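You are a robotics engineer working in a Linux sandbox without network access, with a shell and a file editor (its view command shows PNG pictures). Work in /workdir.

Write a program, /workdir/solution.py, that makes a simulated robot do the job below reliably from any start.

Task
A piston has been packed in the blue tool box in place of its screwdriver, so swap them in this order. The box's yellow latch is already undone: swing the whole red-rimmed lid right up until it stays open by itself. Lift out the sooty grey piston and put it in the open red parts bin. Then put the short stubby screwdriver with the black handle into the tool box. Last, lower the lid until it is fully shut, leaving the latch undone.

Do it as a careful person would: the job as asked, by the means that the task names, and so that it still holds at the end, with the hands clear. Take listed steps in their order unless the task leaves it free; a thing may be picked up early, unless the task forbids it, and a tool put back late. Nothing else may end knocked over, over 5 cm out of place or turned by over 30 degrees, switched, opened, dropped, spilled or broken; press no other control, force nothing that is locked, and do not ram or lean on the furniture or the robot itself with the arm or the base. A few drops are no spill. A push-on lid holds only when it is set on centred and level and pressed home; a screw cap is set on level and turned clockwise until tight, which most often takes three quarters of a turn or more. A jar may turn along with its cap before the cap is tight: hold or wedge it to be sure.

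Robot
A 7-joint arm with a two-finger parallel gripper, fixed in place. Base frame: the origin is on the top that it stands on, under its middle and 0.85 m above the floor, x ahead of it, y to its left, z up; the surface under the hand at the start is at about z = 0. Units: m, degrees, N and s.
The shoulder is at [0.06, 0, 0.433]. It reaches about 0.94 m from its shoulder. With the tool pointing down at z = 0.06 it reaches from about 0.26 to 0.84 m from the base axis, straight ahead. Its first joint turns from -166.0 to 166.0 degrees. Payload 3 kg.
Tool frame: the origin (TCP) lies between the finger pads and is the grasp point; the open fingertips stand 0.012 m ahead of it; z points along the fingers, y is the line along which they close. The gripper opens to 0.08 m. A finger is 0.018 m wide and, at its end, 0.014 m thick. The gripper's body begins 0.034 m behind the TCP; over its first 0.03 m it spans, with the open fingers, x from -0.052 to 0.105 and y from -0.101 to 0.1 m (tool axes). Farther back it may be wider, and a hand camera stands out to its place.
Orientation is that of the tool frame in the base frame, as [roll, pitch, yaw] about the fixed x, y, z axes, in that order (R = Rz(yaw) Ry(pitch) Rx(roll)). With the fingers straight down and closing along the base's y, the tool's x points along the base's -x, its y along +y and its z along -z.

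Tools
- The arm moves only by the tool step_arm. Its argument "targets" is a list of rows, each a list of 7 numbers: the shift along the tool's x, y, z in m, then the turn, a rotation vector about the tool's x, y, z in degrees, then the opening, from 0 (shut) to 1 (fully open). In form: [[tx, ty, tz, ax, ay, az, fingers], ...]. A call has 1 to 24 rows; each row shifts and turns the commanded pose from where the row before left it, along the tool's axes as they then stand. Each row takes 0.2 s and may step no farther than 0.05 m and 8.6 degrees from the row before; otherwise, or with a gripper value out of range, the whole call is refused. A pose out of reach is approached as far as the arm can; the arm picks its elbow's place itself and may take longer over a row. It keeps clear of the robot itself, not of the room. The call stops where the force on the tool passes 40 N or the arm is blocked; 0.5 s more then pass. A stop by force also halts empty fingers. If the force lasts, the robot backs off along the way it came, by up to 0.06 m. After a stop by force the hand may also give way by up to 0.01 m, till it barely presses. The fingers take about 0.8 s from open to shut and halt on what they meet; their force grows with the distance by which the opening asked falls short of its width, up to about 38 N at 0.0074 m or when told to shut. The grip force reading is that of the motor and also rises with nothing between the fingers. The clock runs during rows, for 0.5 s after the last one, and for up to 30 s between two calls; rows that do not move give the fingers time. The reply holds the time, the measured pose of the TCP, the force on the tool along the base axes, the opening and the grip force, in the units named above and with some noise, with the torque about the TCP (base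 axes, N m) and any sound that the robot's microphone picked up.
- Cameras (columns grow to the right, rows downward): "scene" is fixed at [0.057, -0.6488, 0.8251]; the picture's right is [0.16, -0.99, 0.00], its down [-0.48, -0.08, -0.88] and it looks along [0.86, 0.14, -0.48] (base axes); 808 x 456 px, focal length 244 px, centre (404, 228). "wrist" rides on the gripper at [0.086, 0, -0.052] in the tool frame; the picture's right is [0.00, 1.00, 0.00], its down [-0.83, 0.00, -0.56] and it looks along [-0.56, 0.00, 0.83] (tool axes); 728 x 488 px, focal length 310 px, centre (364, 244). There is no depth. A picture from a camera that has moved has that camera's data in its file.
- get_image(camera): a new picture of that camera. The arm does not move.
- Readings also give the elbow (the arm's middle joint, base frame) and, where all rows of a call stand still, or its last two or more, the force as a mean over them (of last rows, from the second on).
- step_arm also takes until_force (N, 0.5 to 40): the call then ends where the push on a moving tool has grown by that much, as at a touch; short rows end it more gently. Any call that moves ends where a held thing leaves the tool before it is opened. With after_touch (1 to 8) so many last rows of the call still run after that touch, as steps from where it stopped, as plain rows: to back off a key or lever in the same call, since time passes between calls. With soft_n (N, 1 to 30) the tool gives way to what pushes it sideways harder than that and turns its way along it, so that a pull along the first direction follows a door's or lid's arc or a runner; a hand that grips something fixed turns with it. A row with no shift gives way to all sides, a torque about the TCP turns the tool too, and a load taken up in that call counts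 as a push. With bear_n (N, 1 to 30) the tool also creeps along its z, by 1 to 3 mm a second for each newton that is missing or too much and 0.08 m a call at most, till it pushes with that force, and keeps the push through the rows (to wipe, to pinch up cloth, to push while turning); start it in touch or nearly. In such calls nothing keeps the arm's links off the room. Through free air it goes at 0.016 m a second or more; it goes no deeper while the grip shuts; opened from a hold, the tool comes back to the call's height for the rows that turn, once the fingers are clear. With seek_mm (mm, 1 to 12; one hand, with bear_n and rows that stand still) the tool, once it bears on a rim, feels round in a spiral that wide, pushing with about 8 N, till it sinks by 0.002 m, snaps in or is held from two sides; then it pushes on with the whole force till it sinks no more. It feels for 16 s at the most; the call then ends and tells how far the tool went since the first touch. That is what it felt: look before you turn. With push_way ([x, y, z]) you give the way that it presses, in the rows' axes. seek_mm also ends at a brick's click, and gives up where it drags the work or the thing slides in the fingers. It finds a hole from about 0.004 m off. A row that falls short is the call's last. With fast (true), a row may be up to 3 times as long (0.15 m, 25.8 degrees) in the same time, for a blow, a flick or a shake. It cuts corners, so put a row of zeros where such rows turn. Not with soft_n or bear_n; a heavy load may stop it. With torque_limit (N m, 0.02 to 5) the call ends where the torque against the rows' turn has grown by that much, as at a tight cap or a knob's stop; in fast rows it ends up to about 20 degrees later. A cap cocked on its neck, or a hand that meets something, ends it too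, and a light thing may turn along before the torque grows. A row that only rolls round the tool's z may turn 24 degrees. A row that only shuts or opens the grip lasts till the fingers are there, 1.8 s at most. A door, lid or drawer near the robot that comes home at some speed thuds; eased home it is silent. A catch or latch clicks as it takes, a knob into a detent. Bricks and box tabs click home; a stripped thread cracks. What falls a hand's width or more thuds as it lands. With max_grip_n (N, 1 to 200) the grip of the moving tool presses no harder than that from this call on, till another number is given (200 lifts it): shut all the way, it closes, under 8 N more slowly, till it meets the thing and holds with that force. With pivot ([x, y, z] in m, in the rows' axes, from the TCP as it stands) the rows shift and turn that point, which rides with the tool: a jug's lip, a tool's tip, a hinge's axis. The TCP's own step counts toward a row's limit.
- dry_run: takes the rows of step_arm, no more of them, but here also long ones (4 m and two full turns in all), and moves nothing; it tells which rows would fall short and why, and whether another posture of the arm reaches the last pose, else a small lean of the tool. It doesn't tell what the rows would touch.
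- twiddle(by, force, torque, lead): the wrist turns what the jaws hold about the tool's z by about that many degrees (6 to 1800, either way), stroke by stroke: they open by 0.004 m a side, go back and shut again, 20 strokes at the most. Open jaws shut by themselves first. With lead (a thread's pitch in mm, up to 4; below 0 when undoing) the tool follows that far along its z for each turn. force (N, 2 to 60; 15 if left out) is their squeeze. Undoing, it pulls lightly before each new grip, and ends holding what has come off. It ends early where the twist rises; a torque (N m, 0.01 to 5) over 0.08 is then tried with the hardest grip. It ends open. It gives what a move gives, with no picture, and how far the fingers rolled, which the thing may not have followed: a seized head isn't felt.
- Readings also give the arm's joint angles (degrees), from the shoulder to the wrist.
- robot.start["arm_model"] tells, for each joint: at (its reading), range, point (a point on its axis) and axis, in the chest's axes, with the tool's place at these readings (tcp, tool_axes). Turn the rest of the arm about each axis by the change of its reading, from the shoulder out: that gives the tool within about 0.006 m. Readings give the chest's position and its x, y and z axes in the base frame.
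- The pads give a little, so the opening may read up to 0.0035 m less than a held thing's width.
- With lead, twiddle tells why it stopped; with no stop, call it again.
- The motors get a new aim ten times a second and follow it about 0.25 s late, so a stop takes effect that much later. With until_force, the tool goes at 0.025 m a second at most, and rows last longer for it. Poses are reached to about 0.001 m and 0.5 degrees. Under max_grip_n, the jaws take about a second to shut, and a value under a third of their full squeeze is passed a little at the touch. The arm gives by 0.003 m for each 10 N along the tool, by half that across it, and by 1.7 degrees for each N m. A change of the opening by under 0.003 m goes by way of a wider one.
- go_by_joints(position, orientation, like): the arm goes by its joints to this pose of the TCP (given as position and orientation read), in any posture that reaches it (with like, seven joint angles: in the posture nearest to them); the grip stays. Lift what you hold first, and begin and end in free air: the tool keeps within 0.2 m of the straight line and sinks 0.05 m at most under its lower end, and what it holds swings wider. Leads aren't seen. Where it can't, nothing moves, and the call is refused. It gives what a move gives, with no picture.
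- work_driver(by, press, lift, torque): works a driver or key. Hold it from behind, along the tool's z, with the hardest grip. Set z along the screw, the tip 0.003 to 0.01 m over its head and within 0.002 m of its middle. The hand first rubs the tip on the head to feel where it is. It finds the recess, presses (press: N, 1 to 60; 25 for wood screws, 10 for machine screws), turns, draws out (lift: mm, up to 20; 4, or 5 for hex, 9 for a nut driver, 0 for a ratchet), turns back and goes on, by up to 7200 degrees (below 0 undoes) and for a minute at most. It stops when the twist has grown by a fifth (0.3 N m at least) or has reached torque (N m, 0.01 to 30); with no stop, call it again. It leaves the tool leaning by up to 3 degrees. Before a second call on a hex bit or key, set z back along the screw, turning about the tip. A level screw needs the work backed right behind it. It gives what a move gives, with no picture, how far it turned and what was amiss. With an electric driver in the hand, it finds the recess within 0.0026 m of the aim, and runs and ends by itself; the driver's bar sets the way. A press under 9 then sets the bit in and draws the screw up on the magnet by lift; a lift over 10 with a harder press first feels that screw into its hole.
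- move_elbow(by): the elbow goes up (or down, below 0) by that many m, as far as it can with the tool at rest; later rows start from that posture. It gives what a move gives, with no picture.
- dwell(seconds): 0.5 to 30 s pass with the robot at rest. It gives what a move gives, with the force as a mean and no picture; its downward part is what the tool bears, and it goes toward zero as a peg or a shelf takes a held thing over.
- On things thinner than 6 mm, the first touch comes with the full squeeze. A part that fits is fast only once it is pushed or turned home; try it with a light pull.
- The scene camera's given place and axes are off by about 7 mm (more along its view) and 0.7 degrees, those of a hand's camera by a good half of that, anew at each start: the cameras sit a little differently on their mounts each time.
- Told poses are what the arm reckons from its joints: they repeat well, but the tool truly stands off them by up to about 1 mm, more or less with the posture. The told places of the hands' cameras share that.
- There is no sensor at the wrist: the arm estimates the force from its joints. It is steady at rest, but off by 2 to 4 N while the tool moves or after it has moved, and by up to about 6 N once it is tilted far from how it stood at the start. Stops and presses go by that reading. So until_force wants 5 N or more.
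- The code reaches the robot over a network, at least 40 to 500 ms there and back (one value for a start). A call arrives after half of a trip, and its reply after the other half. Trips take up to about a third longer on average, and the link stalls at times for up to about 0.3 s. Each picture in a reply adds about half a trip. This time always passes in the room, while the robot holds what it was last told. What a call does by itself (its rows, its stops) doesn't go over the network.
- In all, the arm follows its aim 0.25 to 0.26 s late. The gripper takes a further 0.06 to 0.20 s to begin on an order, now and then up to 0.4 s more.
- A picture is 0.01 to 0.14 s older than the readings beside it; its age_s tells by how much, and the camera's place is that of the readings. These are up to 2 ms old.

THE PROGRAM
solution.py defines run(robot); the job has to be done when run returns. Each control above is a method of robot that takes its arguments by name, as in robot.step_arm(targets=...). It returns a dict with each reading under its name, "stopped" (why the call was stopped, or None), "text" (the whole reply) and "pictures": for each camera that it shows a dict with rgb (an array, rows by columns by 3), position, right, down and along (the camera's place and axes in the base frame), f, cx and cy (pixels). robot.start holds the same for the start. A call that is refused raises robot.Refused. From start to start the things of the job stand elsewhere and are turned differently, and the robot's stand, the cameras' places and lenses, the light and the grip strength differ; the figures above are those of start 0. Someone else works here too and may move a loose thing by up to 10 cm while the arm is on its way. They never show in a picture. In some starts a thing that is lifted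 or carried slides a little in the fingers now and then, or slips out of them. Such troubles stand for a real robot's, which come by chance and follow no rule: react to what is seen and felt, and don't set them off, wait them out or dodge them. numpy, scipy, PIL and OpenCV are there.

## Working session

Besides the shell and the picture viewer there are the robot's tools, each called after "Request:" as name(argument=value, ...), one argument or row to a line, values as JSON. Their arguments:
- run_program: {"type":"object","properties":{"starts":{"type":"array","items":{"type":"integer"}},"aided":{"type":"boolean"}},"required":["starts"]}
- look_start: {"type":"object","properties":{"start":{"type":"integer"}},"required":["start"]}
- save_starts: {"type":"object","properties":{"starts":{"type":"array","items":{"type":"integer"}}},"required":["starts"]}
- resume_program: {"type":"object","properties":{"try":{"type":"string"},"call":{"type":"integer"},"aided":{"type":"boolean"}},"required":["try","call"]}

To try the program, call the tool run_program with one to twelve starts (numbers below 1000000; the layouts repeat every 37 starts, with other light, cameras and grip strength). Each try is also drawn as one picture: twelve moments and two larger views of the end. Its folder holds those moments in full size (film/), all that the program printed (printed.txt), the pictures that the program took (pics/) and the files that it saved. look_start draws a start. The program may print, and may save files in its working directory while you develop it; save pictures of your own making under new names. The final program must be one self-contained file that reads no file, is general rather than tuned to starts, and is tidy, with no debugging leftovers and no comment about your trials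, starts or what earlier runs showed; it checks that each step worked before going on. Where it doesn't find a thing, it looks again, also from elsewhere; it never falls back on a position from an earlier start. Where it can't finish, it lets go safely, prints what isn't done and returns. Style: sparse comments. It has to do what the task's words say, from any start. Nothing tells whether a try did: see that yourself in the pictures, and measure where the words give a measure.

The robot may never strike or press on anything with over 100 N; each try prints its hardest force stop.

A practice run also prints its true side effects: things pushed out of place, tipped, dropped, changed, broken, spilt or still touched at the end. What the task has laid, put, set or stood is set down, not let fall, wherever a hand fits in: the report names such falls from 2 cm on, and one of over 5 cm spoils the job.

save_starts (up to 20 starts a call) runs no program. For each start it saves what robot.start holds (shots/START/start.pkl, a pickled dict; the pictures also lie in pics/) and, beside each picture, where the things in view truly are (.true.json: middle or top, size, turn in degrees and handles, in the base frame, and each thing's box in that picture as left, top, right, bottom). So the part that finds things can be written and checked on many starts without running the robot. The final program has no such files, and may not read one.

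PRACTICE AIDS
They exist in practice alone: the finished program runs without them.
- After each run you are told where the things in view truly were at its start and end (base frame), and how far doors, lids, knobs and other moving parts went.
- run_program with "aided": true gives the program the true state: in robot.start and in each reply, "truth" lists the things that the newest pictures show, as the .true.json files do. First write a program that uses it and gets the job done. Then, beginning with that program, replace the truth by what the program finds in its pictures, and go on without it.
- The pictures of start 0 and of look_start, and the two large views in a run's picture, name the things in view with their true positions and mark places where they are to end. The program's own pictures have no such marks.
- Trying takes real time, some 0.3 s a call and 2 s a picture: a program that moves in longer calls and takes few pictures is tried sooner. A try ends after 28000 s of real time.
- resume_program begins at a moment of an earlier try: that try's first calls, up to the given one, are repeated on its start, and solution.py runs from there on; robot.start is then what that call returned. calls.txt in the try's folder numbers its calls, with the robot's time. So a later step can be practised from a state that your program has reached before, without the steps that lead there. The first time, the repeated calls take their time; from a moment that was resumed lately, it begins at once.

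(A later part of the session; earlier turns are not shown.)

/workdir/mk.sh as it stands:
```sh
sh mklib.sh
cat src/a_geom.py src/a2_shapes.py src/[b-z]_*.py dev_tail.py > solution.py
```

```bash
cd /workdir && cat src/a_geom.py src/a2_shapes.py src/b_arm.py
```

```text
"""Swap the piston in the tool box for the stubby screwdriver."""
import collections
import copy
import functools
import itertools

import cv2
import numpy as np
from scipy.optimize import least_squares
from scipy.spatial.transform import Rotation
from scipy.special import softmax

X, Y, Z = np.eye(3)
DOWN = np.diag([-1.0, 1.0, -1.0])
FULL_OPENING = 0.08


class Failed(Exception):
    """The job cannot be finished."""


class Setback(Exception):
    """A move did not go as planned; look and try again."""


# ---------------------------------------------------------------- geometry

def norm(v):
    return np.linalg.norm(v, axis=-1)


def unit(v):
    v = np.asarray(v, float)
    return v / np.maximum(norm(v), 1e-9)[..., None]


def dot(a, b):
    return (a * b).sum(-1)


def wrap(degrees):
    return (degrees + 180) % 360 - 180


def heading(v):
    return np.degrees(np.arctan2(v[..., 1], v[..., 0]))


def angle_about(axis, a, b):
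    return np.degrees(np.arctan2(dot(np.cross(a, b), axis), dot(a, b)))


def turn(rotvec):
    return Rotation.from_rotvec(np.radians(rotvec)).as_matrix()


def rotvec(matrix):
    return np.degrees(Rotation.from_matrix(matrix).as_rotvec())


def pose(place=(0, 0, 0), axes=np.eye(3)):
    place, axes = np.asarray(place, float), np.asarray(axes, float)
    T = np.zeros(np.broadcast_shapes(place.shape[:-1], axes.shape[:-2]) + (4, 4))
    T[..., :3, :3], T[..., :3, 3], T[..., 3, 3] = axes, place, 1
    return T


def flat(x, y, yaw, z=0.0):
    c, s = np.cos(np.radians(yaw)), np.sin(np.radians(yaw))
    return np.array([[c, -s, 0, x], [s, c, 0, y], [0, 0, 1, z], [0, 0, 0, 1.0]])


def at(T):
    return T[..., :3, 3]


def shifted(T, by):
    return pose(at(T) + by, T[..., :3, :3])


def apply(T, points):
    return np.asarray(points) @ np.swapaxes(T[..., :3, :3], -1, -2) + (at(T) if T.ndim == 2 else at(T)[:, None])


def inv(T):
    return np.linalg.inv(T)


def hand_axes(yaw, lean=(0, 0, 0)):
    """Fingers down, spun by yaw, then leant by a level rotation vector."""
    return turn(lean) @ turn(np.multiply.outer(yaw, Z)) @ DOWN


def yaw_and_lean(T):
    along = T[:3, 2]
    lean = unit(np.cross(-Z, along)) * np.degrees(np.arccos(np.clip(-along[2], -1, 1)))
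    return heading(-turn(-lean) @ T[:3, 0]), lean


# ---------------------------------------------------------------- the arm

SHOULDER = np.array([0.06, 0.0, 0.433])
UPPER_ARM, FOREARM, ELBOW_OFFSET, WRIST_OFFSET, HAND_LENGTH = 0.316, 0.384, 0.0825, 0.088, 0.207
JOINT_LOW = np.array([-164, -99, -164, 6, -164, 4, -209])
JOINT_HIGH = np.array([164, 99, 164, 174, 164, 179, 119])


class Posture:
    """Elbow-up inverse kinematics for a stack of tool poses."""

    def __init__(self, T, swivel=0.0):
        T = T.reshape(-1, 4, 4)
        upper, lower = np.hypot(UPPER_ARM, ELBOW_OFFSET), np.hypot(FOREARM, ELBOW_OFFSET)
        swivel = np.radians(np.broadcast_to(swivel, len(T)))[:, None]
        tool = T[:, :3, 2]
        flange = at(T) - HAND_LENGTH * tool
        forearm = unit(flange - SHOULDER)
        for _ in range(8):
            out = unit(forearm - tool * dot(forearm, tool)[:, None])
            wrist = flange - WRIST_OFFSET * out
            span = norm(wrist - SHOULDER)[:, None]
            line = (wrist - SHOULDER) / span
            level = unit(np.cross(Z, line))
            elbow_axis = level * np.cos(swivel) + np.cross(line, level) * np.sin(swivel)
            up = np.cross(line, elbow_axis)
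            bend = np.arccos(np.clip((lower**2 + span**2 - upper**2) / (2 * lower * span), -1, 1))
            bend += np.arctan2(ELBOW_OFFSET, FOREARM)
            forearm = line * np.cos(bend) - up * np.sin(bend)
        rise = np.arccos(np.clip((upper**2 + span**2 - lower**2) / (2 * upper * span), -1, 1))
        rise += np.arctan2(ELBOW_OFFSET, UPPER_ARM)
        upper_arm = line * np.cos(rise) + up * np.sin(rise)
        shoulder_axis = unit(np.cross(Z, upper_arm))
        shoulder_axis *= np.where(dot(shoulder_axis, level) < 0, -1, 1)[:, None]
        self.wrist, self.forearm, self.wrist_axis = wrist, forearm, np.cross(out, tool)
        self.joints = np.stack([
            angle_about(Z, Y, shoulder_axis), angle_about(shoulder_axis, Z, upper_arm),
            angle_about(upper_arm, shoulder_axis, elbow_axis), angle_about(elbow_axis, upper_arm, forearm) % 360,
            angle_about(forearm, elbow_axis, self.wrist_axis), angle_about(self.wrist_axis, forearm, tool),
            wrap(angle_about(tool, self.wrist_axis, T[:, :3, 1]) + 45) - 45], 1)
        slack = upper + lower - span[:, 0]
        joint_room = np.minimum(self.joints - JOINT_LOW, JOINT_HIGH - self.joints).min(1)
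        # Below zero the pose is out of reach; from one on it is comfortable.
        self.ease = np.minimum((slack - 0.004) / 0.004, (joint_room - 4) / 6)


# ---------------------------------------------------------------- shapes of the things, in m

def corners(low, high):
    return np.array(list(itertools.product(*zip(low, high))), float)


def revolve(*profile):
    """Points on rings, given as (x, radius), round the x axis."""
    angles = np.linspace(0, 2 * np.pi, 20, endpoint=False)
    return np.array([(x, r * np.cos(a), r * np.sin(a)) for x, r in profile for a in angles])


HAND_CAMERA = np.array([0.086, 0, -0.052])
FINGER_PARTS = [((-0.01, -0.001, -0.009), (0.01, 0.015, 0.012)), ((-0.011, 0.008, -0.018), (0.011, 0.022, -0.008)),
                ((-0.012, 0.012, -0.037), (0.012, 0.027, -0.017))]

# The box's y points from the latch to the hinge, the bin's from its low front to its back.
FLOOR, BOX_RIM, LID_OPEN, LATCH_WIDTH = 0.004, 0.088, 100.0, 0.05
HINGE = pose((0, 0.073, 0.089))
BOX_HULL = np.vstack([corners((-0.1205, -0.063, 0.07), (0.1205, 0.071, BOX_RIM)),
                      corners((-0.11, -0.052, 0), (0.11, 0.06, 0.07))])
LID_SLAB = (-0.122, -0.068, 0.089), (0.122, 0.073, 0.125)
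BIN_SIZE, BIN_FRONT = (0.075, 0.1175, 0.125), 0.065
BOX_HOLLOW, BIN_HOLLOW = ((-0.115, -0.058), (0.115, 0.065)), ((-0.071, -0.113), (0.071, 0.113))


def lid_frame(box, angle):
    return box @ HINGE @ pose(axes=turn(-angle * X)) @ inv(HINGE)


class Thing:
    """A grey thing that is round about its x axis; its origin is where it is gripped."""

    def __init__(self, name, sure_score, profiles, rests):
        self.name, self.sure_score, self.rests = name, sure_score, rests
        self.parts = [revolve(*profile) for profile in profiles]
        self.points = np.vstack(self.parts)
        self.middle = (self.points.min(0) + self.points.max(0)) / 2
        self.radius, self.width = norm(self.points).max(), np.ptp(self.points[:, 1])

    def edges(self, view, T):
        return [edge for part in self.parts for edge in silhouette(view, T, part)]

    def covers(self, rest, x, y, margin):
        if stands(rest):
            return np.hypot(x, y) < self.points[:, 1].max() + margin
        spans = [(part.min(0) - margin, part.max(0) + margin) for part in self.parts]
        return np.any([within(x, y, low[0], high[0], low[1], high[1]) for low, high in spans], 0)


def stands(T):
    return abs(T[2, 0]) > 0.7


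PISTON = Thing("piston", 0.8, [[(-0.0235, 0.02), (0, 0.02), (0.0235, 0.02)]],
               [(pose(0.0235 * Z, turn(-90 * Y)), [0]), (pose(0.02 * Z), np.arange(0, 180, 15))])
DRIVER = Thing("screwdriver", 0.71,
               [[(-0.0215, 0.008), (-0.018, 0.0135), (-0.012, 0.0165), (0.004, 0.0165), (0.024, 0.014), (0.029, 0.012)],
                [(x, 0.003) for x in np.linspace(0.029, 0.068, 6)] + [(0.073, 0.001)]],
               [(pose(0.0165 * Z), np.arange(0, 360, 10))])


class Arm:
    """Turns absolute tool poses into the robot's relative rows."""

    def __init__(self, robot):
        self.robot = robot
        self.read(robot.start)
        self.aim = self.pose
        self.fingers = 0.0 if robot.start["grip_force"] > 3 else min(1.0, self.width / FULL_OPENING)

    def read(self, reply):
        self.reply = reply
        self.pose = pose(reply["position"], Rotation.from_euler("xyz", reply["orientation"], degrees=True).as_matrix())
        self.width = reply["grip_width"]
        self.force = np.array(reply["wrist_force"])
        self.joints = np.array(reply["joint angles"])

    def follow(self, poses, step=0.04, spin=8.0, **options):
        """Go through the poses; False if the arm stopped or fell short."""
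        rows, ends, last = [], [], self.aim
        for goal in poses:
            shift, twist = at(goal) - at(last), rotvec(last[:3, :3].T @ goal[:3, :3])
            count = int(max(1, np.ceil(norm(shift) / step), np.ceil(norm(twist) / spin)))
            for _ in range(count):
                rows.append([*(shift / count @ last[:3, :3]).tolist(), *(twist / count).tolist(), float(self.fingers)])
                last = pose(at(last) + shift / count, last[:3, :3] @ turn(twist / count))
                ends.append(last)
        for first in range(0, len(rows), 24):
            self.read(self.robot.step_arm(targets=rows[first:first + 24], **options))
            self.aim = ends[first:first + 24][-1]
            miss = inv(self.aim) @ self.pose
            if (self.reply["stopped"] or "out of reach" in self.reply["text"]
                    or norm(at(miss)) > 0.012 or norm(rotvec(miss[:3, :3])) > 5):
                LOG('STOP', self.reply["text"], *at(miss))
                self.aim = self.pose
                return False
        return True

    def move(self, goal, **options):
        return self.follow([goal], **options)

    def grip(self, opening, **options):
        self.fingers = float(np.clip(opening / FULL_OPENING, 0, 1))
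        self.follow([self.aim, self.aim], **options)

    def sweep(self, goal, step):
        """Poses on a straight way to the goal, spinning the way that the last joint allows."""
        (yaw0, lean0), (yaw1, lean1) = yaw_and_lean(self.aim), yaw_and_lean(goal)
        bearing0, bearing1 = heading(at(self.aim) - SHOULDER), heading(at(goal) - SHOULDER)
        near0, near1 = bearing0 - self.joints[6], bearing1 - Posture(goal).joints[0, 6]
        yaw0, yaw1 = near0 + wrap(yaw0 - near0), near1 + wrap(yaw1 - near1)
        shift = at(goal) - at(self.aim)
        t = np.linspace(0, 1, int(max(norm(shift) / step, (abs(yaw1 - yaw0) + norm(lean1 - lean0)) / 7.9)) + 2)
        return pose(at(self.aim) + np.outer(t, shift),
                    hand_axes(yaw0 + t * (yaw1 - yaw0), lean0 + np.outer(t, lean1 - lean0)))

    def swivel(self):
        """How far the elbow is swung about the line from the shoulder to the wrist."""
        wrist = apply(self.pose, WRIST_OFFSET * turn(-self.joints[6] * Z) @ X - HAND_LENGTH * Z)
        line = unit(wrist - SHOULDER)
        return angle_about(line, np.cross(Z, line), np.cross(self.reply["elbow"] - SHOULDER, line))

    def set_elbow(self, swivel=0.0):
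        """Swings the elbow in short steps, so that the tool stays where it is."""
        if abs(swivel - self.swivel()) < 4:
            return
        path = Posture(np.repeat([self.aim], 200, 0), np.linspace(self.swivel(), swivel, 200)).joints
        run = np.cumsum(np.abs(np.diff(path, axis=0, prepend=[self.joints])).max(1))
        angles = Rotation.from_matrix(self.aim[:3, :3]).as_euler("xyz", degrees=True).tolist()
        for joints in path[np.searchsorted(run, np.linspace(0, run[-1], int(run[-1] / 28) + 2)[1:])]:
            if np.abs(joints - self.joints).max() > 100:
                LOG('ELBOWFLIP')
                return
            try:
                self.read(self.robot.go_by_joints(position=at(self.aim).tolist(), orientation=angles, like=joints.tolist()))
            except self.robot.Refused:
                LOG('elbow refused')
                return
            LOG('elbow', swivel, self.swivel())
            if self.reply["stopped"]:
                self.aim = self.pose
                raise Setback("the arm was stopped")
```

```bash
cd /workdir && cat src/c_view.py src/d_find.py; cat dev_tail.py; sed -n 80,125p runs/049_start260/calls.txt | cut -c1-220
```

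```text
# ---------------------------------------------------------------- pictures

def blur(image, sigma):
    return cv2.GaussianBlur(image, (0, 0), sigma)


def disc(radius):
    return cv2.getStructuringElement(cv2.MORPH_ELLIPSE, (2 * radius + 1, 2 * radius + 1))


def level_grid(middle, half, cell, z):
    ticks = np.arange(-half, half + cell / 2, cell)
    x, y = np.meshgrid(middle[0] + ticks, middle[1] + ticks)
    return np.dstack([x, y, np.full_like(x, z)])


class View:
    """A picture with its camera; `hand`, `width` and `held` blank out the fingers and what they hold."""

    def __init__(self, picture, hand=None, width=FULL_OPENING, mount=np.eye(4), held=None):
        self.rgb = np.asarray(picture["rgb"], np.float32)
        self.focal, self.centre = picture["f"], np.array([picture["cx"], picture["cy"]]) - 0.5
        axes = np.column_stack([picture["right"], picture["down"], picture["along"]])
        self.told = pose(picture["position"], Rotation.from_matrix(axes).as_matrix())
        self.hand, self.width, self.held = hand, width, held
        self.logs = np.log(blur(self.rgb, 0.8) + 6)
        self.remount(mount)

    def remount(self, mount):
        self.camera = self.told @ mount
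        self.eye = at(self.camera)
        hidden = np.zeros(self.rgb.shape[:2], np.uint8)
        if self.hand is not None:
            for side, (low, high) in itertools.product((1, -1), FINGER_PARTS):
                hidden |= self.outline(apply(self.hand, (corners(low, high) + self.width / 2 * Y) * [1, side, 1]))
            hidden[-20:] = 1
        if self.held is not None:
            hidden |= self.outline(apply(self.hand, self.held))
        self.clear = 1 - cv2.dilate(hidden, disc(8)).astype(np.float32)

    def project(self, points):
        local = (points - self.eye) @ self.camera[:3, :3]
        return self.centre + self.focal * local[..., :2] / np.maximum(local[..., 2:], 0.005)

    def ground(self, pixels, z, camera=None):
        camera = self.camera if camera is None else camera
        slope = (np.asarray(pixels) - self.centre) / self.focal
        ray = slope @ camera[:3, :2].T + camera[:3, 2]
        return at(camera) + ray * (z - camera[2, 3]) / np.minimum(ray[..., 2:], -1e-3)

    def outline(self, points):
        mask = np.zeros(self.rgb.shape[:2], np.uint8)
        hull = cv2.convexHull(np.clip(self.project(points) * 8, -1e5, 1e5).round().astype(np.int32))
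        return cv2.fillConvexPoly(mask, hull, 1, shift=3)

    def sample(self, image, points):
        return lookup(image, self.project(points))


def lookup(image, pixels):
    grid = np.clip(pixels, -9, 9999).astype(np.float32).reshape(-1, pixels.shape[-2], 2)
    return cv2.remap(image, grid, None, cv2.INTER_LINEAR).reshape(pixels.shape[:-1] + image.shape[2:])


def peak_offset(before, top, after):
    return 0.5 * (before - after) / min(before - 2 * top + after, -1e-9)


def bench_matches(views, middle):
    """Pixel pairs that show the same spot of the bench top."""
    cell, half, play = 0.0015, 14, 18
    grid = level_grid(middle, 0.5, cell, 0.0)
    maps = []
    for view in views:
        top = view.sample(view.logs.mean(2), grid)
        grain = np.clip(blur(top, 0.8) - blur(top, 4), -0.08, 0.08)
        maps.append((grain, cv2.erode(view.sample(view.clear, grid), np.ones((45, 45))) > 0.99))
    ticks = range(half + play, len(grid) - half - play, 16)
    matches = []
    for (first, (a, seen_a)), (second, (b, seen_b)) in itertools.combinations(zip(views, maps), 2):
        pairs = []
        for r, c in itertools.product(ticks, ticks):
            if not (seen_a[r, c] and seen_b[r, c]):
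                continue
            wide = half + play
            fit = cv2.matchTemplate(b[r - wide:r + wide + 1, c - wide:c + wide + 1],
                                    a[r - half:r + half + 1, c - half:c + half + 1], cv2.TM_CCOEFF_NORMED)
            _, best, _, (x, y) = cv2.minMaxLoc(fit)
            if best > 0.6 and 0 < x < 2 * play and 0 < y < 2 * play:
                shift = [x - play + peak_offset(*fit[y, x - 1:x + 2]), y - play + peak_offset(*fit[y - 1:y + 2, x]), 0]
                pairs.append([first.project(grid[r, c]), second.project(grid[r, c] + cell * np.array(shift))])
        if pairs:
            matches.append((first, second, np.array(pairs)))
    return matches


def find_mount(views, middle):
    """How the hand camera sits off its told place."""
    matches = bench_matches(views, middle)
    if not matches:
        return np.eye(4)

    def mount(x):
        return pose(x[:3] * 0.003, turn(x[3:] * 0.3))

    def gaps(x):
        M = mount(x)
        return np.concatenate([a.ground(p[:, 0], 0, a.told @ M) - b.ground(p[:, 1], 0, b.told @ M)
                               for a, b, p in matches])[:, :2]

    x = np.zeros(6)
    for scale in (0.008, 0.004, 0.002, 0.001, 0.001, 0.001):
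        weight = 1 / (1 + (norm(gaps(x))[:, None] / scale) ** 2) / 0.003
        x = least_squares(lambda x: np.concatenate([(weight * gaps(x)).ravel(), x]), x).x
    LOG('mount', int((norm(gaps(x)) < 0.0012).sum()))
    return mount(x)


# ---------------------------------------------------------------- finding things

def ramp(value, low, high):
    return np.clip((value - low) / (high - low), 0, 1).astype(np.float32)


def redness(view):
    r, g, b = cv2.split(view.logs)
    return ramp(r - g - np.maximum(g - b, 0), 0.12, 0.3)


def blueness(view):
    r, g, b = cv2.split(view.logs)
    return ramp(b - np.maximum(r, g), 0.08, 0.25)


def warmth(view, against=2):
    """Red against blue (or green), which shadows hardly change."""
    red, other = blur(view.rgb[..., 0], 1), blur(view.rgb[..., against], 1)
    return 2 * (red - other) / (red + other + 4)


def within(x, y, x0, x1, y0, y1):
    return (x > x0) & (x < x1) & (y > y0) & (y < y1)


def contrast(inner, outer):
    outer = outer & ~inner
    return inner / inner.sum() - outer / outer.sum()


def unblocked(view, blockers):
    clear = view.clear.copy()
    for points in blockers:
        clear[cv2.dilate(view.outline(points), disc(2)) > 0] = 0
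    return clear


def without_holes(view, colour, width):
    """Fills the holes in a colour's map that are smaller than a square of that width on the bench."""
    _, labels, stats, _ = cv2.connectedComponentsWithStats(np.uint8(colour < 0.7), connectivity=4)
    return np.maximum(colour, (stats[:, cv2.CC_STAT_AREA] < (width * view.focal / view.eye[2]) ** 2)[labels])


def from_above(views, masks, feature, grid):
    """The mean of a feature over the views that show each place of the grid, and how many do."""
    total = sum(v.sample(feature(v) * m, grid) for v, m in zip(views, masks))
    count = sum(v.sample(m, grid) for v, m in zip(views, masks))
    return total / np.maximum(count, 0.5), count


def scan(grid, layers, half, yaws, count=1, allowed=1.0, merge=sum):
    """The best places and turns of a template, given as (map, kernel function) layers."""
    cell = grid[0, 1, 0] - grid[0, 0, 0]
    patch = level_grid((0, 0), round(half / cell) * cell, cell, 0.0)
    fits = []
    for yaw in yaws:
        x, y, _ = np.moveaxis(patch @ turn(yaw * Z), 2, 0)
        fits.append(merge([cv2.filter2D(image, -1, kernel(x, y).astype(np.float32), borderType=cv2.BORDER_REPLICATE)
                           for image, kernel in layers]))
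    best, which, found = np.max(fits, 0) * allowed, np.argmax(fits, 0), []
    for _ in range(count):
        spot = np.unravel_index(best.argmax(), best.shape)
        found.append((flat(*grid[spot][:2], yaws[which[spot]]), best[spot]))
        best[norm(grid - grid[spot]) < 0.04] = -np.inf
    return found


def polyline(*points):
    return list(zip(points, points[1:]))


def rectangle(x0, x1, y0, y1, z):
    return polyline((x0, y0, z), (x1, y0, z), (x1, y1, z), (x0, y1, z), (x0, y0, z))


def silhouette(view, T, points):
    order = cv2.convexHull(view.project(apply(T, points)).astype(np.float32), returnPoints=False)[:, 0]
    return polyline(*points[order], points[order[0]])


class Outline:
    """Scores poses by how much of a thing's edges the pictures show there."""

    def __init__(self, views, masks, edges, T, gap):
        self.parts, self.gap = [], gap
        for view, mask in zip(views, masks):
            ends = np.array(edges(view, T), float)
            way = ends[:, 1] - ends[:, 0]
            run = np.cumsum(norm(way))
            marks = (np.arange(90) + 0.5) / 90 * run[-1]
            index = np.searchsorted(run, marks)
            along = unit(way)[index]
            points = ends[index, 1] - along * (run[index] - marks)[:, None]
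            seen = view.sample(mask, apply(T, points)) > 0.99
            if seen.mean() > 0.25:
                self.parts.append((view, points[seen], along[seen]))
        self.shown = sum(len(part[1]) for part in self.parts) / 90

    def score(self, poses):
        total = np.zeros(len(poses))
        for view, points, along in self.parts:
            pixels = view.project(apply(poses, points))
            across = unit(view.project(apply(poses, points + 1e-3 * along)) - pixels)[..., ::-1] * [1, -1] * self.gap
            step = lookup(view.logs, pixels + across) - lookup(view.logs, pixels - across)
            shade = step.mean(-1)
            total += np.tanh(1.5 * np.abs(shade) + 5 * norm(step - shade[..., None])).sum(1)
        return total / 90 / max(self.shown, 0.7)


def nudge(T, score, reach, twist):
    """The best of the poses slid and turned a little on the level."""
    steps = np.array(list(itertools.product(np.linspace(-1, 1, 7), repeat=3)))
    poses = pose(at(T) + steps * [1, 1, 0] * reach, turn(steps * Z * twist) @ T[:3, :3])
    scores = score(poses) - 1e-6 * norm(steps)
    return poses[scores.argmax()], scores.max()


def fit_edges(views, masks, edges, T, reach=0.008, twist=4.0):
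    for scale, gap in ((1, 3.0), (0.5, 2.0), (0.2, 1.5), (0.08, 1.5)):
        T, score = nudge(T, Outline(views, masks, edges, T, gap).score, reach * scale, twist * scale)
    return T, score


def shut_box_edges(view, T):
    shell = np.vstack([corners((-0.121, -0.066, 0.089), (0.121, 0.073, 0.097)),
                       corners((-0.114, -0.06, 0.1), (0.114, 0.065, 0.122))])
    return (silhouette(view, T, shell) + rectangle(-0.071, -0.011, -0.041, 0.009, 0.124) * 2
            + polyline((-0.046, -0.068, 0.106), (-0.046, -0.116, 0.1), (0.004, -0.116, 0.1), (0.004, -0.068, 0.106)) * 2)


def open_box_edges(view, T):
    hinge_edge = polyline((-0.118, 0.0745, 0.089), (0.118, 0.0745, 0.089))
    return silhouette(view, T, BOX_HULL) + hinge_edge


def bin_edges(view, T):
    (w, n, h), low, post, back = BIN_SIZE, BIN_FRONT, 0.062, 0.115
    edges = polyline((-post, -n, low), (-post, -n, h), (-w, -n, h), (-w, back, h), (w, back, h), (w, -n, h),
                     (post, -n, h), (post, -n, low), (-post, -n, low))
    feet = silhouette(view, T, corners((-w + 0.002, -n + 0.002, 0), (w - 0.002, n - 0.002, h)))
    return edges + [(a, b) for a, b in feet if min(a[2], b[2]) < h]


def find_shut_box(view, sure_score=0.58):
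    """The box by the yellow label and latch on its pale reddish lid."""
    def label(x, y):
        return contrast(within(x, y, -0.071, -0.011, -0.041, 0.009), within(x, y, -0.11, 0.11, -0.06, 0.06))

    def latch(x, y):
        return contrast(within(x, y, -0.046, 0.004, -0.125, -0.075), within(x, y, -0.11, 0.07, -0.15, -0.06))

    def lid(x, y):
        return contrast(within(x, y, -0.12, 0.12, -0.066, 0.07), within(x, y, -0.15, 0.15, -0.1, 0.1))

    def together(matches):
        return np.sqrt(np.maximum(matches, 0)).mean(0) ** 2

    grid = level_grid((0.3, 0), 0.8, 0.007, 0.118)
    r, g, b = cv2.split(view.logs - np.median(view.logs, (0, 1)))
    yellow = view.sample(ramp(2 * g - r - b, -0.1, 0.2) * ramp(r - g, 0.15, 0) * ramp(g, 0.1, 0.5) * view.clear, grid)
    pink = view.sample(ramp(r - g, -0.2, -0.08) * ramp(r, -0.3, 0.6) * view.clear, grid)
    shown = cv2.blur(view.sample(view.clear, grid), (21, 21)) > 0.7
    guesses = scan(grid, [(yellow, label), (yellow, latch), (pink, lid)], 0.19, np.arange(0, 360, 7.5), 5, shown, together)
    fits = [(*fit_edges([view], [view.clear], shut_box_edges, T @ flat(0, 0, yaw), 0.012, 6), match)
            for T, match in guesses for yaw in (0, 180)]
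    T, score, _ = max(fits, key=lambda fit: fit[1] + 0.3 * fit[2])
    LOG('shut', _, score, *at(T)[:2])
    return T if score > sure_score else None


def find_open_box(views, near):
    def tub(x, y):
        return contrast(within(x, y, -0.12, 0.12, -0.063, 0.071), within(x, y, -0.14, 0.14, -0.083, 0.091))

    def lid(x, y):
        return 0.3 * contrast(within(x, y, -0.11, 0.11, 0.08, 0.12), within(x, y, -0.11, 0.11, -0.11, -0.07))

    masks = [view.clear for view in views]
    grid = level_grid(near, 0.32, 0.005, BOX_RIM)
    layers = [(from_above(views, masks, blueness, grid)[0], tub), (from_above(views, masks, redness, grid)[0], lid)]
    (T, match), = scan(grid, layers, 0.18, np.arange(0, 360, 5))
    T, score = fit_edges(views, masks, open_box_edges, T)
    LOG('open', match, score)
    return T if match > 0.6 and score > 0.55 else None


def find_bin(views, near, blockers, before=None):
    def footprint(x, y):
        w, n, _ = BIN_SIZE
        return contrast(within(x, y, -w, w, -n, n), within(x, y, -w - 0.02, w + 0.02, -n - 0.02, n + 0.02))

    masks = [unblocked(view, blockers) for view in views]
    grid = level_grid(near, 0.55, 0.005, 0.0)
    red, other = 0, 0
    for view, mask in zip(views, masks):
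        colour = without_holes(view, cv2.morphologyEx(redness(view), cv2.MORPH_CLOSE, disc(6)), 0.07)
        for z in (0.005, 0.06, 0.12):
            red = red + view.sample(colour * mask, grid + z * Z)
            other = other + view.sample((1 - colour) * mask, grid + z * Z)
    layers = [(red / (red + 3 * other + 0.5), footprint)]
    (along, match), = scan(grid, layers, 0.17, np.arange(0, 180, 4))
    (across, _), = scan(grid, layers, 0.17, heading(along[:3, 0]) + np.arange(70, 111, 4))
    starts = [T @ flat(0, slide, yaw) for T in (along, across) for yaw in (0, 180) for slide in (-0.024, 0, 0.024)]
    fits = [fit_edges(views, masks, bin_edges, T, 0.012, 6) for T in starts + [before] if T is not None]
    T, score = max(fits, key=lambda fit: fit[1])
    LOG('bin', match, score, *at(T)[:2], heading(T[:3, 0]))
    return T if match > 0.25 and score > 0.62 else None


class Bench:
    """The bench's colour, taken from round the box, against which grey things show."""

    def __init__(self, views, box, blockers):
        grid = level_grid((0, 0), 0.22, 0.005, 0.0)
        ring = apply(box, grid[np.abs(grid[..., 1]) < 0.11])
        self.tone = [np.median(np.concatenate([
            v.sample(warmth(v, against), ring)[v.sample(unblocked(v, blockers), ring) > 0.99] for v in views]))
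            for against in (2, 1)]

    def bare(self, view):
        return (np.abs(warmth(view) - self.tone[0]) < 0.11) & (np.abs(warmth(view, 1) - self.tone[1]) < 0.08)

    def greyness(self, view):
        cooler = self.tone[0] - warmth(view)
        purple = warmth(view, 1) - warmth(view) / 2
        return ramp(cooler, 0.02, 0.18) * ramp(cooler, 0.65, 0.42) * ramp(purple, 0.28, 0.14)


def greyness_in_bin(view, parts_bin, elsewhere):
    """The bin tints what lies in it, so there grey only means less red than the bin."""
    (w, n), h = BIN_HOLLOW[1], BIN_SIZE[2]
    mouth, front = (view.outline(apply(parts_bin, corners((-w, -n, h), end))) for end in ((w, 0.098, h), (w, -n, BIN_FRONT)))
    inside = cv2.erode(mouth * (1 - front) * view.clear, disc(3)) > 0
    red = warmth(view, 1)
    return np.where(inside, ramp(np.percentile(red[inside], 20) - red, 0.05, 0.25), elsewhere) if inside.any() else elsewhere


class Silhouette:
    """Scores poses by how well a thing's silhouette goes with the grey in the pictures."""

    def __init__(self, views, masks, greys, parts, T):
        self.parts = []
        grid = level_grid(at(T), 0.09, 0.0015, T[2, 3])
        for view, mask, grey in zip(views, masks, greys):
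            drawn = np.max([view.outline(apply(T, part)) for part in parts], 0).astype(np.float32)
            inside = view.sample(blur(drawn, 1), grid)
            seen = view.sample(mask, grid) > 0.99
            share = (inside * seen).sum() / max(inside.sum(), 300)
            if share > 0.5:
                used = (cv2.dilate(inside, disc(7)) > 0.5) & seen
                self.parts.append((view, grey, apply(inv(T), grid[used][::3]), inside[used][::3], share))

    def score(self, poses):
        total, weight = np.zeros(len(poses)), 0.0
        for view, grey, points, inside, share in self.parts:
            values = view.sample(grey, apply(poses, points))
            match = values @ (inside - inside.mean()) / len(inside) / inside.std() / np.hypot(values.std(1), 0.08)
            total, weight = total + share**3 * match, weight + share**3
        return total / max(weight, 0.5)


def fit_grey(thing, views, masks, greys, T):
    for scale, gap in ((1, 3.0), (0.5, 2.5), (0.25, 2.0), (0.1, 1.5)):
        area, outline = Silhouette(views, masks, greys, thing.parts, T), Outline(views, masks, thing.edges, T, gap)
        T, score = nudge(T, lambda poses: 0.6 * area.score(poses) + 0.4 * outline.score(poses), 0.009 * scale, 18 * scale)
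    return T, score


def find_grey(thing, views, greys, near, half, floor, blockers, allowed):
    """Likely poses of the piston or screwdriver with their scores, the best first."""
    masks = [unblocked(view, blockers) for view in views]
    if thing is PISTON:
        # It is brown inside, which shows when it stands on its crown.
        greys = [without_holes(view, grey, 0.04) for view, grey in zip(views, greys)]
    found = []
    for rest, yaws in thing.rests:
        def footprint(x, y):
            inner, outer = (thing.covers(rest, x, y, margin) for margin in (0.0, 0.016))
            outer &= ~thing.covers(rest, x, y, 0.006)
            return inner / inner.sum() - 1.5 * outer / outer.sum()

        grid = level_grid(near, half, 0.0025, rest[2, 3])
        image, count = from_above(views, masks, dict(zip(views, greys)).get, grid)
        image = np.where(count > 0.5, image, 0.15).astype(np.float32)
        for guess, match in scan(grid, [(image, footprint)], thing.radius + 0.016, yaws, 4, allowed(grid)):
            if match > 0.2:
                starts = [guess] if stands(rest) else [guess, guess @ flat(0.004, 0, 180 if thing is DRIVER else 90)]
                fits = [fit_grey(thing, views, masks, greys, shifted(T @ rest, floor(at(T)) * Z)) for T in starts]
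                T, score = max(fits, key=lambda fit: fit[1])
                found.append((T, (0.8 * score + 0.2 * match) * allowed(at(T))))
    LOG('  grey', thing.name, *[v for T, s in sorted(found, key=lambda f: -f[1])[:3] for v in (*at(T), heading(T[:3, 0]), '%.2f |' % s)])
    return sorted(found, key=lambda f: -f[1])




import pickle as _pk
_N = [0, None]
def LOG(*a):
    with open('log.txt', 'a') as f:
        t = _N[1].arm.reply['clock'] if _N[1] else 0
        print('%.0f' % t, *[('%.4f' % x if abs(x) < 1 else '%.1f' % x) if isinstance(x, (float, np.floating)) else x for x in a], file=f)
def SAVE(job, view, reply):
    _N[0] += 1; _N[1] = job
    LOG('look', _N[0], *at(view.hand), yaw_and_lean(view.hand)[0])
    _pk.dump(dict(pic=reply['pictures']['wrist'], truth=reply.get('truth'), T=view.hand, w=view.width, mount=job.mount, held=view.held, box=job.box, bin=job.bin, lid=job.lid, tone=job.bench and job.bench.tone), open('p%d.pkl' % _N[0], 'wb'))
    for t in reply.get('truth') or []:
        if t['name'] in ('stubby screwdriver', 'piston') or 'piston' in t['name']:
            LOG('   truth', t['name'], t.get('handles', [t['centre']])[0], t['yaw'], t['tilt'])

DROP = None
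80 220.3 s go_by_joints
81 222.9 s step_arm
82 225.0 s step_arm
83 226.1 s go_by_joints
84 228.3 s step_arm
85 230.6 s step_arm
86 231.6 s go_by_joints
87 231.6 s get_image
88 234.0 s step_arm
89 236.0 s step_arm
90 236.0 s get_image
91 238.9 s step_arm
92 238.9 s get_image
93 246.3 s step_arm
94 248.1 s step_arm
95 248.2 s get_image
96 253.6 s step_arm
97 255.2 s step_arm
98 256.8 s dwell
99 258.4 s step_arm
100 259.9 s dwell
101 261.3 s step_arm
102 263.7 s step_arm
103 265.9 s step_arm
104 267.4 s step_arm
105 270.1 s step_arm
106 270.1 s get_image
107 277.1 s step_arm
108 278.2 s go_by_joints
109 278.3 s get_image
110 281.0 s step_arm
111 281.1 s get_image
112 286.7 s step_arm
113 287.5 s go_by_joints
114 287.6 s get_image
115 289.4 s step_arm
116 291.4 s step_arm
117 292.5 s step_arm
118 293.9 s step_arm
119 299.5 s step_arm
120 301.1 s step_arm
121 301.2 s get_image
122 304.5 s step_arm
123 306.0 s go_by_joints
124 306.0 s get_image
125 309.4 s step_arm
```

```bash
cd /workdir && sed -n 25,80p runs/049_start260/calls.txt | tr '\n' ';'; ls runs/049_start260/pics runs/049_start260/film runs/049_start255/pics | tr '\n' ' '; cat mont.py; cat sh.py
```

```text
25 50.3 s step_arm;26 55.6 s step_arm;27 57.0 s step_arm;28 58.4 s step_arm;29 60.5 s step_arm;30 60.6 s get_image;31 62.5 s step_arm;32 62.5 s get_image;33 78.8 s step_arm;34 80.7 s step_arm;35 82.2 s go_by_joints;36 83.5 s go_by_joints;37 83.6 s get_image;38 85.1 s step_arm;39 90.5 s step_arm;40 92.9 s step_arm;41 94.5 s step_arm;42 95.6 s step_arm;43 99.0 s step_arm;44 100.4 s go_by_joints;45 101.6 s go_by_joints;46 103.4 s step_arm;47 103.5 s get_image;48 105.1 s step_arm;49 105.2 s get_image;50 107.4 s step_arm;51 107.5 s get_image;52 132.8 s step_arm;53 132.9 s get_image;54 135.4 s step_arm;55 135.5 s get_image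;56 158.4 s step_arm;57 158.4 s get_image;58 159.8 s step_arm;59 165.2 s step_arm;60 167.5 s step_arm;61 169.0 s step_arm;62 170.5 s step_arm;63 173.3 s step_arm;64 175.7 s step_arm;65 177.2 s step_arm;66 179.2 s step_arm;67 181.6 s step_arm;68 181.7 s get_image;69 196.0 s step_arm;70 197.4 s go_by_joints;71 198.7 s go_by_joints;72 198.7 s get_image;73 200.5 s step_arm;74 205.9 s step_arm;75 208.3 s step_arm;76 210.2 s step_arm;77 212.1 s step_arm;78 217.9 s step_arm;79 219.2 s go_by_joints;80 220.3 s go_by_joints;runs/049_start255/pics: 000_scene.json 000_scene.png 000_wrist.json 000_wrist.png 002_wrist.json 002_wrist.png 005_wrist.json 005_wrist.png 007_wrist.json 007_wrist.png 010_wrist.json 010_wrist.png 013_wrist.json 013_wrist.png 015_wrist.json 015_wrist.png 018_wrist.json 018_wrist.png 022_wrist.json 022_wrist.png 039_wrist.json 039_wrist.png 042_wrist.json 042_wrist.png 050_wrist.json 050_wrist.png 072_wrist.json 072_wrist.png 075_wrist.json 075_wrist.png 077_wrist.json 077_wrist.png 081_wrist.json 081_wrist.png 083_wrist.json 083_wrist.png 085_wrist.json 085_wrist.png 088_wrist.json 088_wrist.png 090_wrist.json 090_wrist.png 093_wrist.json 093_wrist.png 095_wrist.json 095_wrist.png 097_wrist.json 097_wrist.png 100_wrist.json 100_wrist.png 103_wrist.json 103_wrist.png 106_wrist.json 106_wrist.png 109_wrist.json 109_wrist.png 113_wrist.json 113_wrist.png 116_wrist.json 116_wrist.png 118_wrist.json 118_wrist.png 121_wrist.json 121_wrist.png 123_wrist.json 123_wrist.png 127_wrist.json 127_wrist.png 129_wrist.json 129_wrist.png 131_wrist.json 131_wrist.png 134_wrist.json 134_wrist.png 137_wrist.json 137_wrist.png 139_wrist.json 139_wrist.png 143_wrist.json 143_wrist.png 146_wrist.json 146_wrist.png 150_wrist.json 150_wrist.png  runs/049_start260/film: 00_0s.png 01_24s.png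 02_40s.png 03_62s.png 04_91s.png 05_107s.png 06_158s.png 07_196s.png 08_234s.png 09_277s.png 10_309s.png 11_350s.png  runs/049_start260/pics: 000_scene.json 000_scene.png 000_wrist.json 000_wrist.png 005_wrist.json 005_wrist.png 008_wrist.json 008_wrist.png 012_wrist.json 012_wrist.png 014_wrist.json 014_wrist.png 018_wrist.json 018_wrist.png 020_wrist.json 020_wrist.png 023_wrist.json 023_wrist.png 026_wrist.json 026_wrist.png 037_wrist.json 037_wrist.png 040_wrist.json 040_wrist.png 046_wrist.json 046_wrist.png 060_wrist.json 060_wrist.png 062_wrist.json 062_wrist.png 065_wrist.json 065_wrist.png 068_wrist.json 068_wrist.png 070_wrist.json 070_wrist.png 073_wrist.json 073_wrist.png 086_wrist.json 086_wrist.png 091_wrist.json 091_wrist.png 108_wrist.json 108_wrist.png 112_wrist.json 112_wrist.png 114_wrist.json 114_wrist.png 118_wrist.json 118_wrist.png 130_wrist.json 130_wrist.png 134_wrist.json 134_wrist.png 136_wrist.json 136_wrist.png 139_wrist.json 139_wrist.png 147_wrist.json 147_wrist.png 150_wrist.json 150_wrist.png 156_wrist.json 156_wrist.png 161_wrist.json 161_wrist.png 167_wrist.json 167_wrist.png 172_wrist.json 172_wrist.png import sys,cv2,numpy as np
def mont(files,out,cols=3,scale=0.7,labels=None):
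    ims=[cv2.imread(f) if isinstance(f,str) else f for f in files]
    ims=[cv2.resize(i,None,fx=scale,fy=scale,interpolation=cv2.INTER_AREA if scale<1 else cv2.INTER_CUBIC) for i in ims]
    h=max(i.shape[0] for i in ims);w=max(i.shape[1] for i in ims)
    rows=-(-len(ims)//cols)
    M=np.zeros((rows*h,cols*w,3),np.uint8)
    for k,i in enumerate(ims):
        i=i.copy()
        lab=labels[k] if labels else (files[k][-28:] if isinstance(files[k],str) else str(k))
        cv2.putText(i,str(lab),(3,14),0,0.5,(0,255,255),1)
        M[k//cols*h:k//cols*h+i.shape[0],k%cols*w:k%cols*w+i.shape[1]]=i
    cv2.imwrite(out,M)
if __name__=='__main__':
    mont(sys.argv[4:],sys.argv[1],int(sys.argv[2]),float(sys.argv[3]))
import sys,pickle
from lib import *
from mont import mont
def getview(d,n):
    x=pickle.load(open(f'{d}/p{n}.pkl','rb'));v=View(x['pic'],x['T'],x['w'],x['mount'],x['held'])
    b=Bench.__new__(Bench);b.tone=x['tone'];return x,v,b
if __name__=='__main__':
    import glob
    d=glob.glob('runs/'+sys.argv[1])[-1];ims=[];lab=[]
    for n in sys.argv[2:]:
        x,v,b=getview(d,n.rstrip('g'))
        im=x['pic']['rgb'][:,:,::-1].copy()
        if n[-1]=='g': im=np.dstack([b.greyness(v)*255]*2+[255-v.clear*255+v.clear*b.greyness(v)*255]).astype(np.uint8)
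        ims.append(im);lab.append(n)
    mont(ims,'v/m1.png',min(3,len(ims)),.6,lab)
```

```bash
cd /workdir && d=runs/049_start260/pics; python mont.py v/m1.png 3 0.6 $d/040_wrist.png $d/046_wrist.png $d/060_wrist.png $d/070_wrist.png $d/073_wrist.png $d/086_wrist.png $d/091_wrist.png $d/108_wrist.png $d/112_wrist.png; cp solution.py sol_final_049.py; sh mk.sh
```

```text
(no output)
```

View /workdir/v/m1.png

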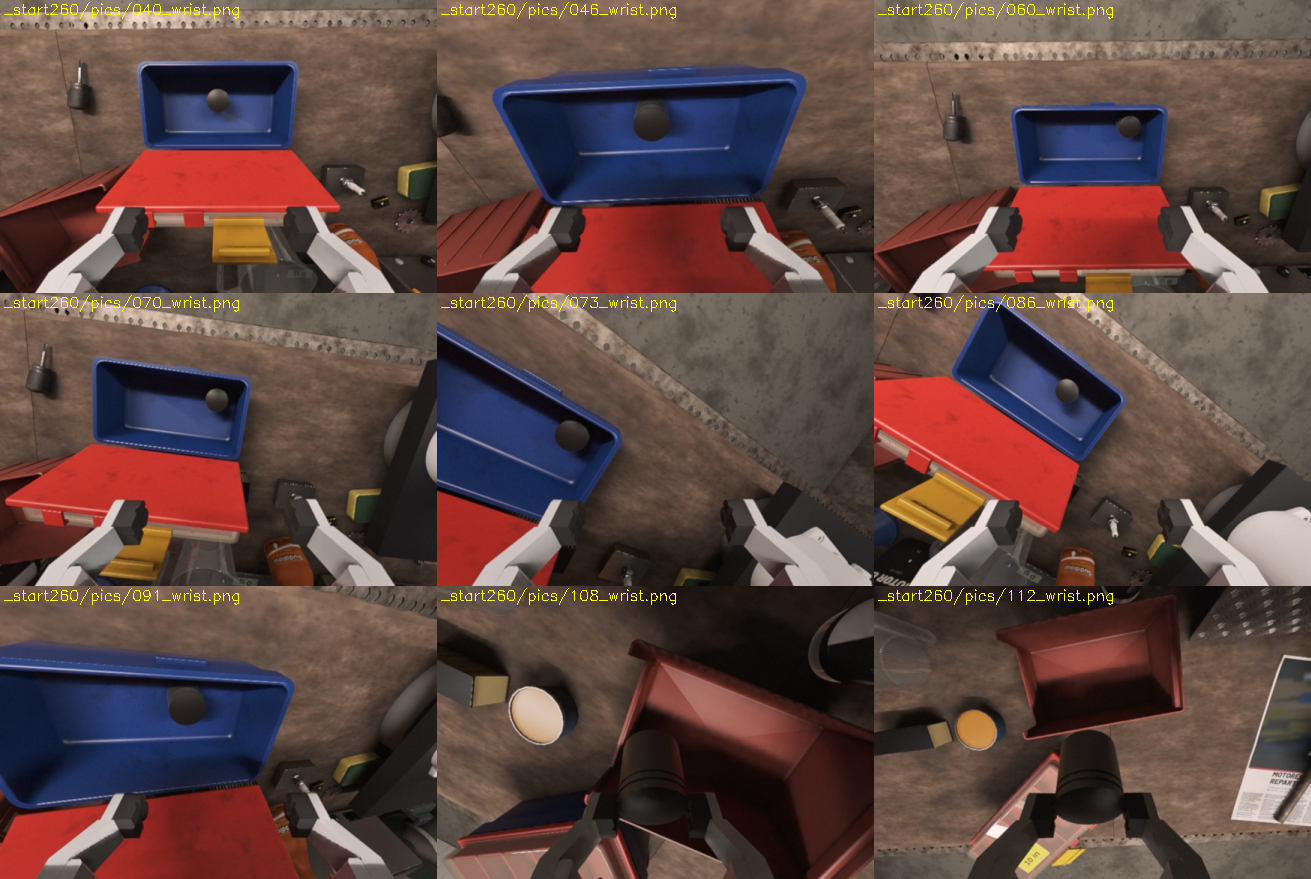

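Request:
run_program(
  starts=[260,255],
  aided=true,
)

```text
start 260: the program ran to its end; ended at 280 s after 127 calls; force stops 0; side effects: none; picture: runs/050_start260/film.png
truly, at the start (base frame, m): tool box lid middle [0.55, 0.004, 0.096], turned to -0.0 degrees (shut 0.0, open 100.0); parts bin top [0.815, 0.221, 0.004], turned -73.0 degrees; stubby screwdriver middle [0.814, -0.039, 0.017], turned -97.0 degrees; yellow latch middle [0.529, -0.093, 0.102], turned to 79.8 degrees (shut 0.0, open 80.0); left red clip middle [0.574, -0.066, 0.104], turned to -0.0 degrees (shut 0.0, open 80.0)
truly, at the end (base frame, m): tool box lid middle [0.545, 0.001, 0.096], turned to -0.0 degrees (shut 0.0, open 100.0); sooty piston middle [0.787, 0.248, 0.028], turned -173.0 degrees; clear organiser cover middle [0.547, 0.001, 0.118], turned to -0.0 degrees (shut 0.0, open 85.0); left red clip middle [0.569, -0.068, 0.104], turned to -0.0 degrees (shut 0.0, open 80.0); yellow latch middle [0.524, -0.095, 0.102], turned to 79.5 degrees (shut 0.0, open 80.0); right red clip middle [0.619, -0.069, 0.104], turned to -0.0 degrees (shut 0.0, open 80.0); blue tool box middle [0.545, -0.003, 0.044], turned 0.0 degrees; new air filter middle [0.45, 0.15, 0.027], turned 4.0 degrees; open grease tin middle [0.59, 0.16, 0.018], turned 0.0 degrees; measuring jug middle [0.47, 0.3, 0.073], turned 20.0 degrees; new spark plug middle [0.28, 0.16, 0.044], turned 0.0 degrees; spark plug stand middle [0.28, 0.16, 0.011], turned 0.0 degrees
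truly, parts that move: tool box lid turns from 0 (shut) to 100 (open) degrees: -0 at the start, -0 to 100 on the way, -0 at the end; yellow latch turns from 0 (shut) to 80 (open) degrees: 79.8 at the start, 79 to 80 on the way, 79.5 at the end; left red clip turns from 0 (shut) to 80 (open) degrees: -0 at the start, -0 to -0 on the way, -0 at the end; clear organiser cover turns from 0 (shut) to 85 (open) degrees: -0 at the start, -0 to 0.4 on the way, -0 at the end; right red clip turns from 0 (shut) to 80 (open) degrees: -0 at the start, -0 to -0 on the way, -0 at the end; degreaser bottle trigger turns from 0 (shut) to 20 (open) degrees: -0 at the start, -0 to -0 on the way, -0 at the end; kitchen scale tare button slides from 0 (shut) to 2 (open) mm: -0 at the start, -0 to -0 on the way, -0 at the end

start 255: the program ran to its end; ended at 249 s after 108 calls; force stops 0; side effects: none; picture: runs/050_start255/film.png
truly, at the start (base frame, m): tool box lid middle [0.45, 0.004, 0.096], turned to -0.0 degrees (shut 0.0, open 100.0); parts bin top [0.62, 0.27, 0.004], turned 0.0 degrees; stubby screwdriver middle [0.798, 0.223, 0.017], turned -158.0 degrees; clear organiser cover middle [0.451, 0.004, 0.118], turned to -0.0 degrees (shut 0.0, open 85.0); right red clip middle [0.524, -0.066, 0.104], turned to -0.0 degrees (shut 0.0, open 80.0); left red clip middle [0.474, -0.066, 0.104], turned to -0.0 degrees (shut 0.0, open 80.0); open grease tin middle [0.49, 0.16, 0.018], turned 0.0 degrees; measuring jug middle [0.37, 0.3, 0.073], turned 20.0 degrees; lid middle [0.49, 0.51, 0.216], turned 10.0 degrees; parts bin middle [0.62, 0.27, 0.063], turned 0.0 degrees; lid middle [0.78, 0.41, 0.236], turned 10.0 degrees; yellow latch middle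 [0.429, -0.093, 0.102], turned to 79.8 degrees (shut 0.0, open 80.0); blue tool box middle [0.45, 0.0, 0.044], turned 0.0 degrees; new air filter middle [0.35, 0.15, 0.027], turned 4.0 degrees
truly, at the end (base frame, m): tool box lid middle [0.453, 0.003, 0.096], turned to -0.0 degrees (shut 0.0, open 100.0); sooty piston middle [0.578, 0.247, 0.028], turned -97.0 degrees; parts bin top [0.62, 0.27, 0.004], turned 0.0 degrees; clear organiser cover middle [0.455, 0.003, 0.118], turned to -0.0 degrees (shut 0.0, open 85.0); left red clip middle [0.477, -0.067, 0.104], turned to -0.0 degrees (shut 0.0, open 80.0); yellow latch middle [0.432, -0.094, 0.102], turned to 79.4 degrees (shut 0.0, open 80.0); right red clip middle [0.527, -0.068, 0.104], turned to -0.0 degrees (shut 0.0, open 80.0); blue tool box middle [0.453, -0.001, 0.044], turned -1.0 degrees; open grease tin middle [0.49, 0.16, 0.018], turned 0.0 degrees; new air filter middle [0.35, 0.15, 0.027], turned 4.0 degrees; measuring jug middle [0.37, 0.3, 0.073], turned 20.0 degrees; new spark plug middle [0.18, 0.16, 0.044], turned 0.0 degrees; parts bin middle [0.62, 0.27, 0.063], turned 0.0 degrees; spark plug stand middle [0.18, 0.16, 0.011], turned 0.0 degrees
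truly, parts that move: tool box lid turns from 0 (shut) to 100 (open) degrees: -0 at the start, -0 to 100 on the way, -0 at the end; clear organiser cover turns from 0 (shut) to 85 (open) degrees: -0 at the start, -0 to 0.4 on the way, -0 at the end; right red clip turns from 0 (shut) to 80 (open) degrees: -0 at the start, -0 to -0 on the way, -0 at the end; left red clip turns from 0 (shut) to 80 (open) degrees: -0 at the start, -0 to -0 on the way, -0 at the end; yellow latch turns from 0 (shut) to 80 (open) degrees: 79.8 at the start, 77.8 to 80 on the way, 79.4 at the end; kitchen scale tare button slides from 0 (shut) to 2 (open) mm: -0 at the start, -0 to -0 on the way, -0 at the end; degreaser bottle trigger turns from 0 (shut) to 20 (open) degrees: -0 at the start, -0 to -0 on the way, -0 at the end
```

```bash
cd /workdir && ls runs/049_start260; cat > solution.py <<'E'
def run(robot):
    s = robot.start
    print(s["text"])
    print([(t["name"], t["centre"], t["yaw"]) for t in s.get("truth") or [] if "tool box" in t["name"]])
    r = robot.get_image(camera="scene")
    print([(t["name"], t["centre"], t["yaw"]) for t in r.get("truth") or [] if "tool box" in t["name"]])
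E
```

```text
calls.txt
film
film.png
pics
printed.txt
solution.py
```

Request:
resume_program(
  try="049_start260",
  call=80,
  aided=true,
)

```text
start 260: the program crashed; ended at 220 s after 0 calls; force stops 0; side effects: piston is still touched; picture: runs/051_start260/film.png
truly, at the start (base frame, m): tool box lid middle [0.55, 0.004, 0.096], turned to -0.0 degrees (shut 0.0, open 100.0); parts bin top [0.815, 0.221, 0.004], turned -73.0 degrees; stubby screwdriver middle [0.814, -0.039, 0.017], turned -97.0 degrees; yellow latch middle [0.529, -0.093, 0.102], turned to 79.8 degrees (shut 0.0, open 80.0); left red clip middle [0.574, -0.066, 0.104], turned to -0.0 degrees (shut 0.0, open 80.0)
truly, at the end (base frame, m): tool box lid middle [0.548, 0.09, 0.156], turned to 100.0 degrees (shut 0.0, open 100.0); sooty piston middle [0.514, -0.016, 0.114], turned 22.0 degrees; stubby screwdriver middle [0.814, -0.039, 0.017], turned -97.0 degrees; blue tool box top [0.548, 0.002, 0.004], turned 0.0 degrees; blue tool box middle [0.548, -0.001, 0.044], turned 0.0 degrees; clear organiser cover middle [0.55, 0.112, 0.152], turned to 0.4 degrees (shut 0.0, open 85.0); yellow latch middle [0.528, 0.113, 0.25], turned to 79.2 degrees (shut 0.0, open 80.0); new air filter middle [0.45, 0.15, 0.027], turned 4.0 degrees; open grease tin middle [0.59, 0.16, 0.018], turned 0.0 degrees; new spark plug middle [0.28, 0.16, 0.044], turned 0.0 degrees; spark plug stand middle [0.28, 0.16, 0.011], turned 0.0 degrees; measuring jug middle [0.47, 0.3, 0.073], turned 20.0 degrees; parts bin middle [0.815, 0.221, 0.063], turned -73.0 degrees; degreaser bottle middle [0.27, 0.3, 0.112], turned 20.0 degrees; degreaser bottle trigger middle [0.241,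 0.29, 0.18], turned to -0.0 degrees (shut 0.0, open 20.0); brass jet block middle [0.18, 0.22, 0.009], turned 20.0 degrees
truly, parts that move: tool box lid turns from 0 (shut) to 100 (open) degrees: -0 at the start, -0 to 100 on the way, 100 at the end; yellow latch turns from 0 (shut) to 80 (open) degrees: 79.8 at the start, 79.2 to 79.8 on the way, 79.2 at the end; left red clip turns from 0 (shut) to 80 (open) degrees: -0 at the start, -0 to -0 on the way, -0 at the end; clear organiser cover turns from 0 (shut) to 85 (open) degrees: -0 at the start, -0 to 0.4 on the way, 0.4 at the end; right red clip turns from 0 (shut) to 80 (open) degrees: -0 at the start, -0 to -0 on the way, -0 at the end; degreaser bottle trigger turns from 0 (shut) to 20 (open) degrees: -0 at the start, -0 to -0 on the way, -0 at the end
clock: 220.3
position: [0.5198, -0.0149, 0.1409]
orientation: [164.9, 2.0, -81.9]
wrist_force: [-1.7, 0.9, -0.8]
wrist_torque: [-0.14, -0.07, 0.08]
grip_width: 0.0389
grip_force: 28.1
joint angles: [-2.8, 24.4, 1.0, 133.0, -1.8, 37.8, -98.7]
elbow: [0.266, -0.009, 0.687]
chest position: [0.0, 0.0001, 0.4331]
chest axes: [[1.0, 0.0, 0.0], [0.0, 1.0, 0.0], [0.0, 0.0, 1.0]]
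Traceback (most recent call last):
  File "solution.py", line 4, in run
    print([(t["name"], t["centre"], t["yaw"]) for t in s.get("truth") or [] if "tool box" in t["name"]])
                                    ~^^^^^^^
KeyError: 'yaw'
```

```bash
cd /workdir && cat > solution.py <<'E'
def run(robot):
    s = robot.start
    print(s["text"])
    r = robot.get_image(camera="scene")
    r = robot.get_image(camera="wrist")
E
```

```text
(no output)
```

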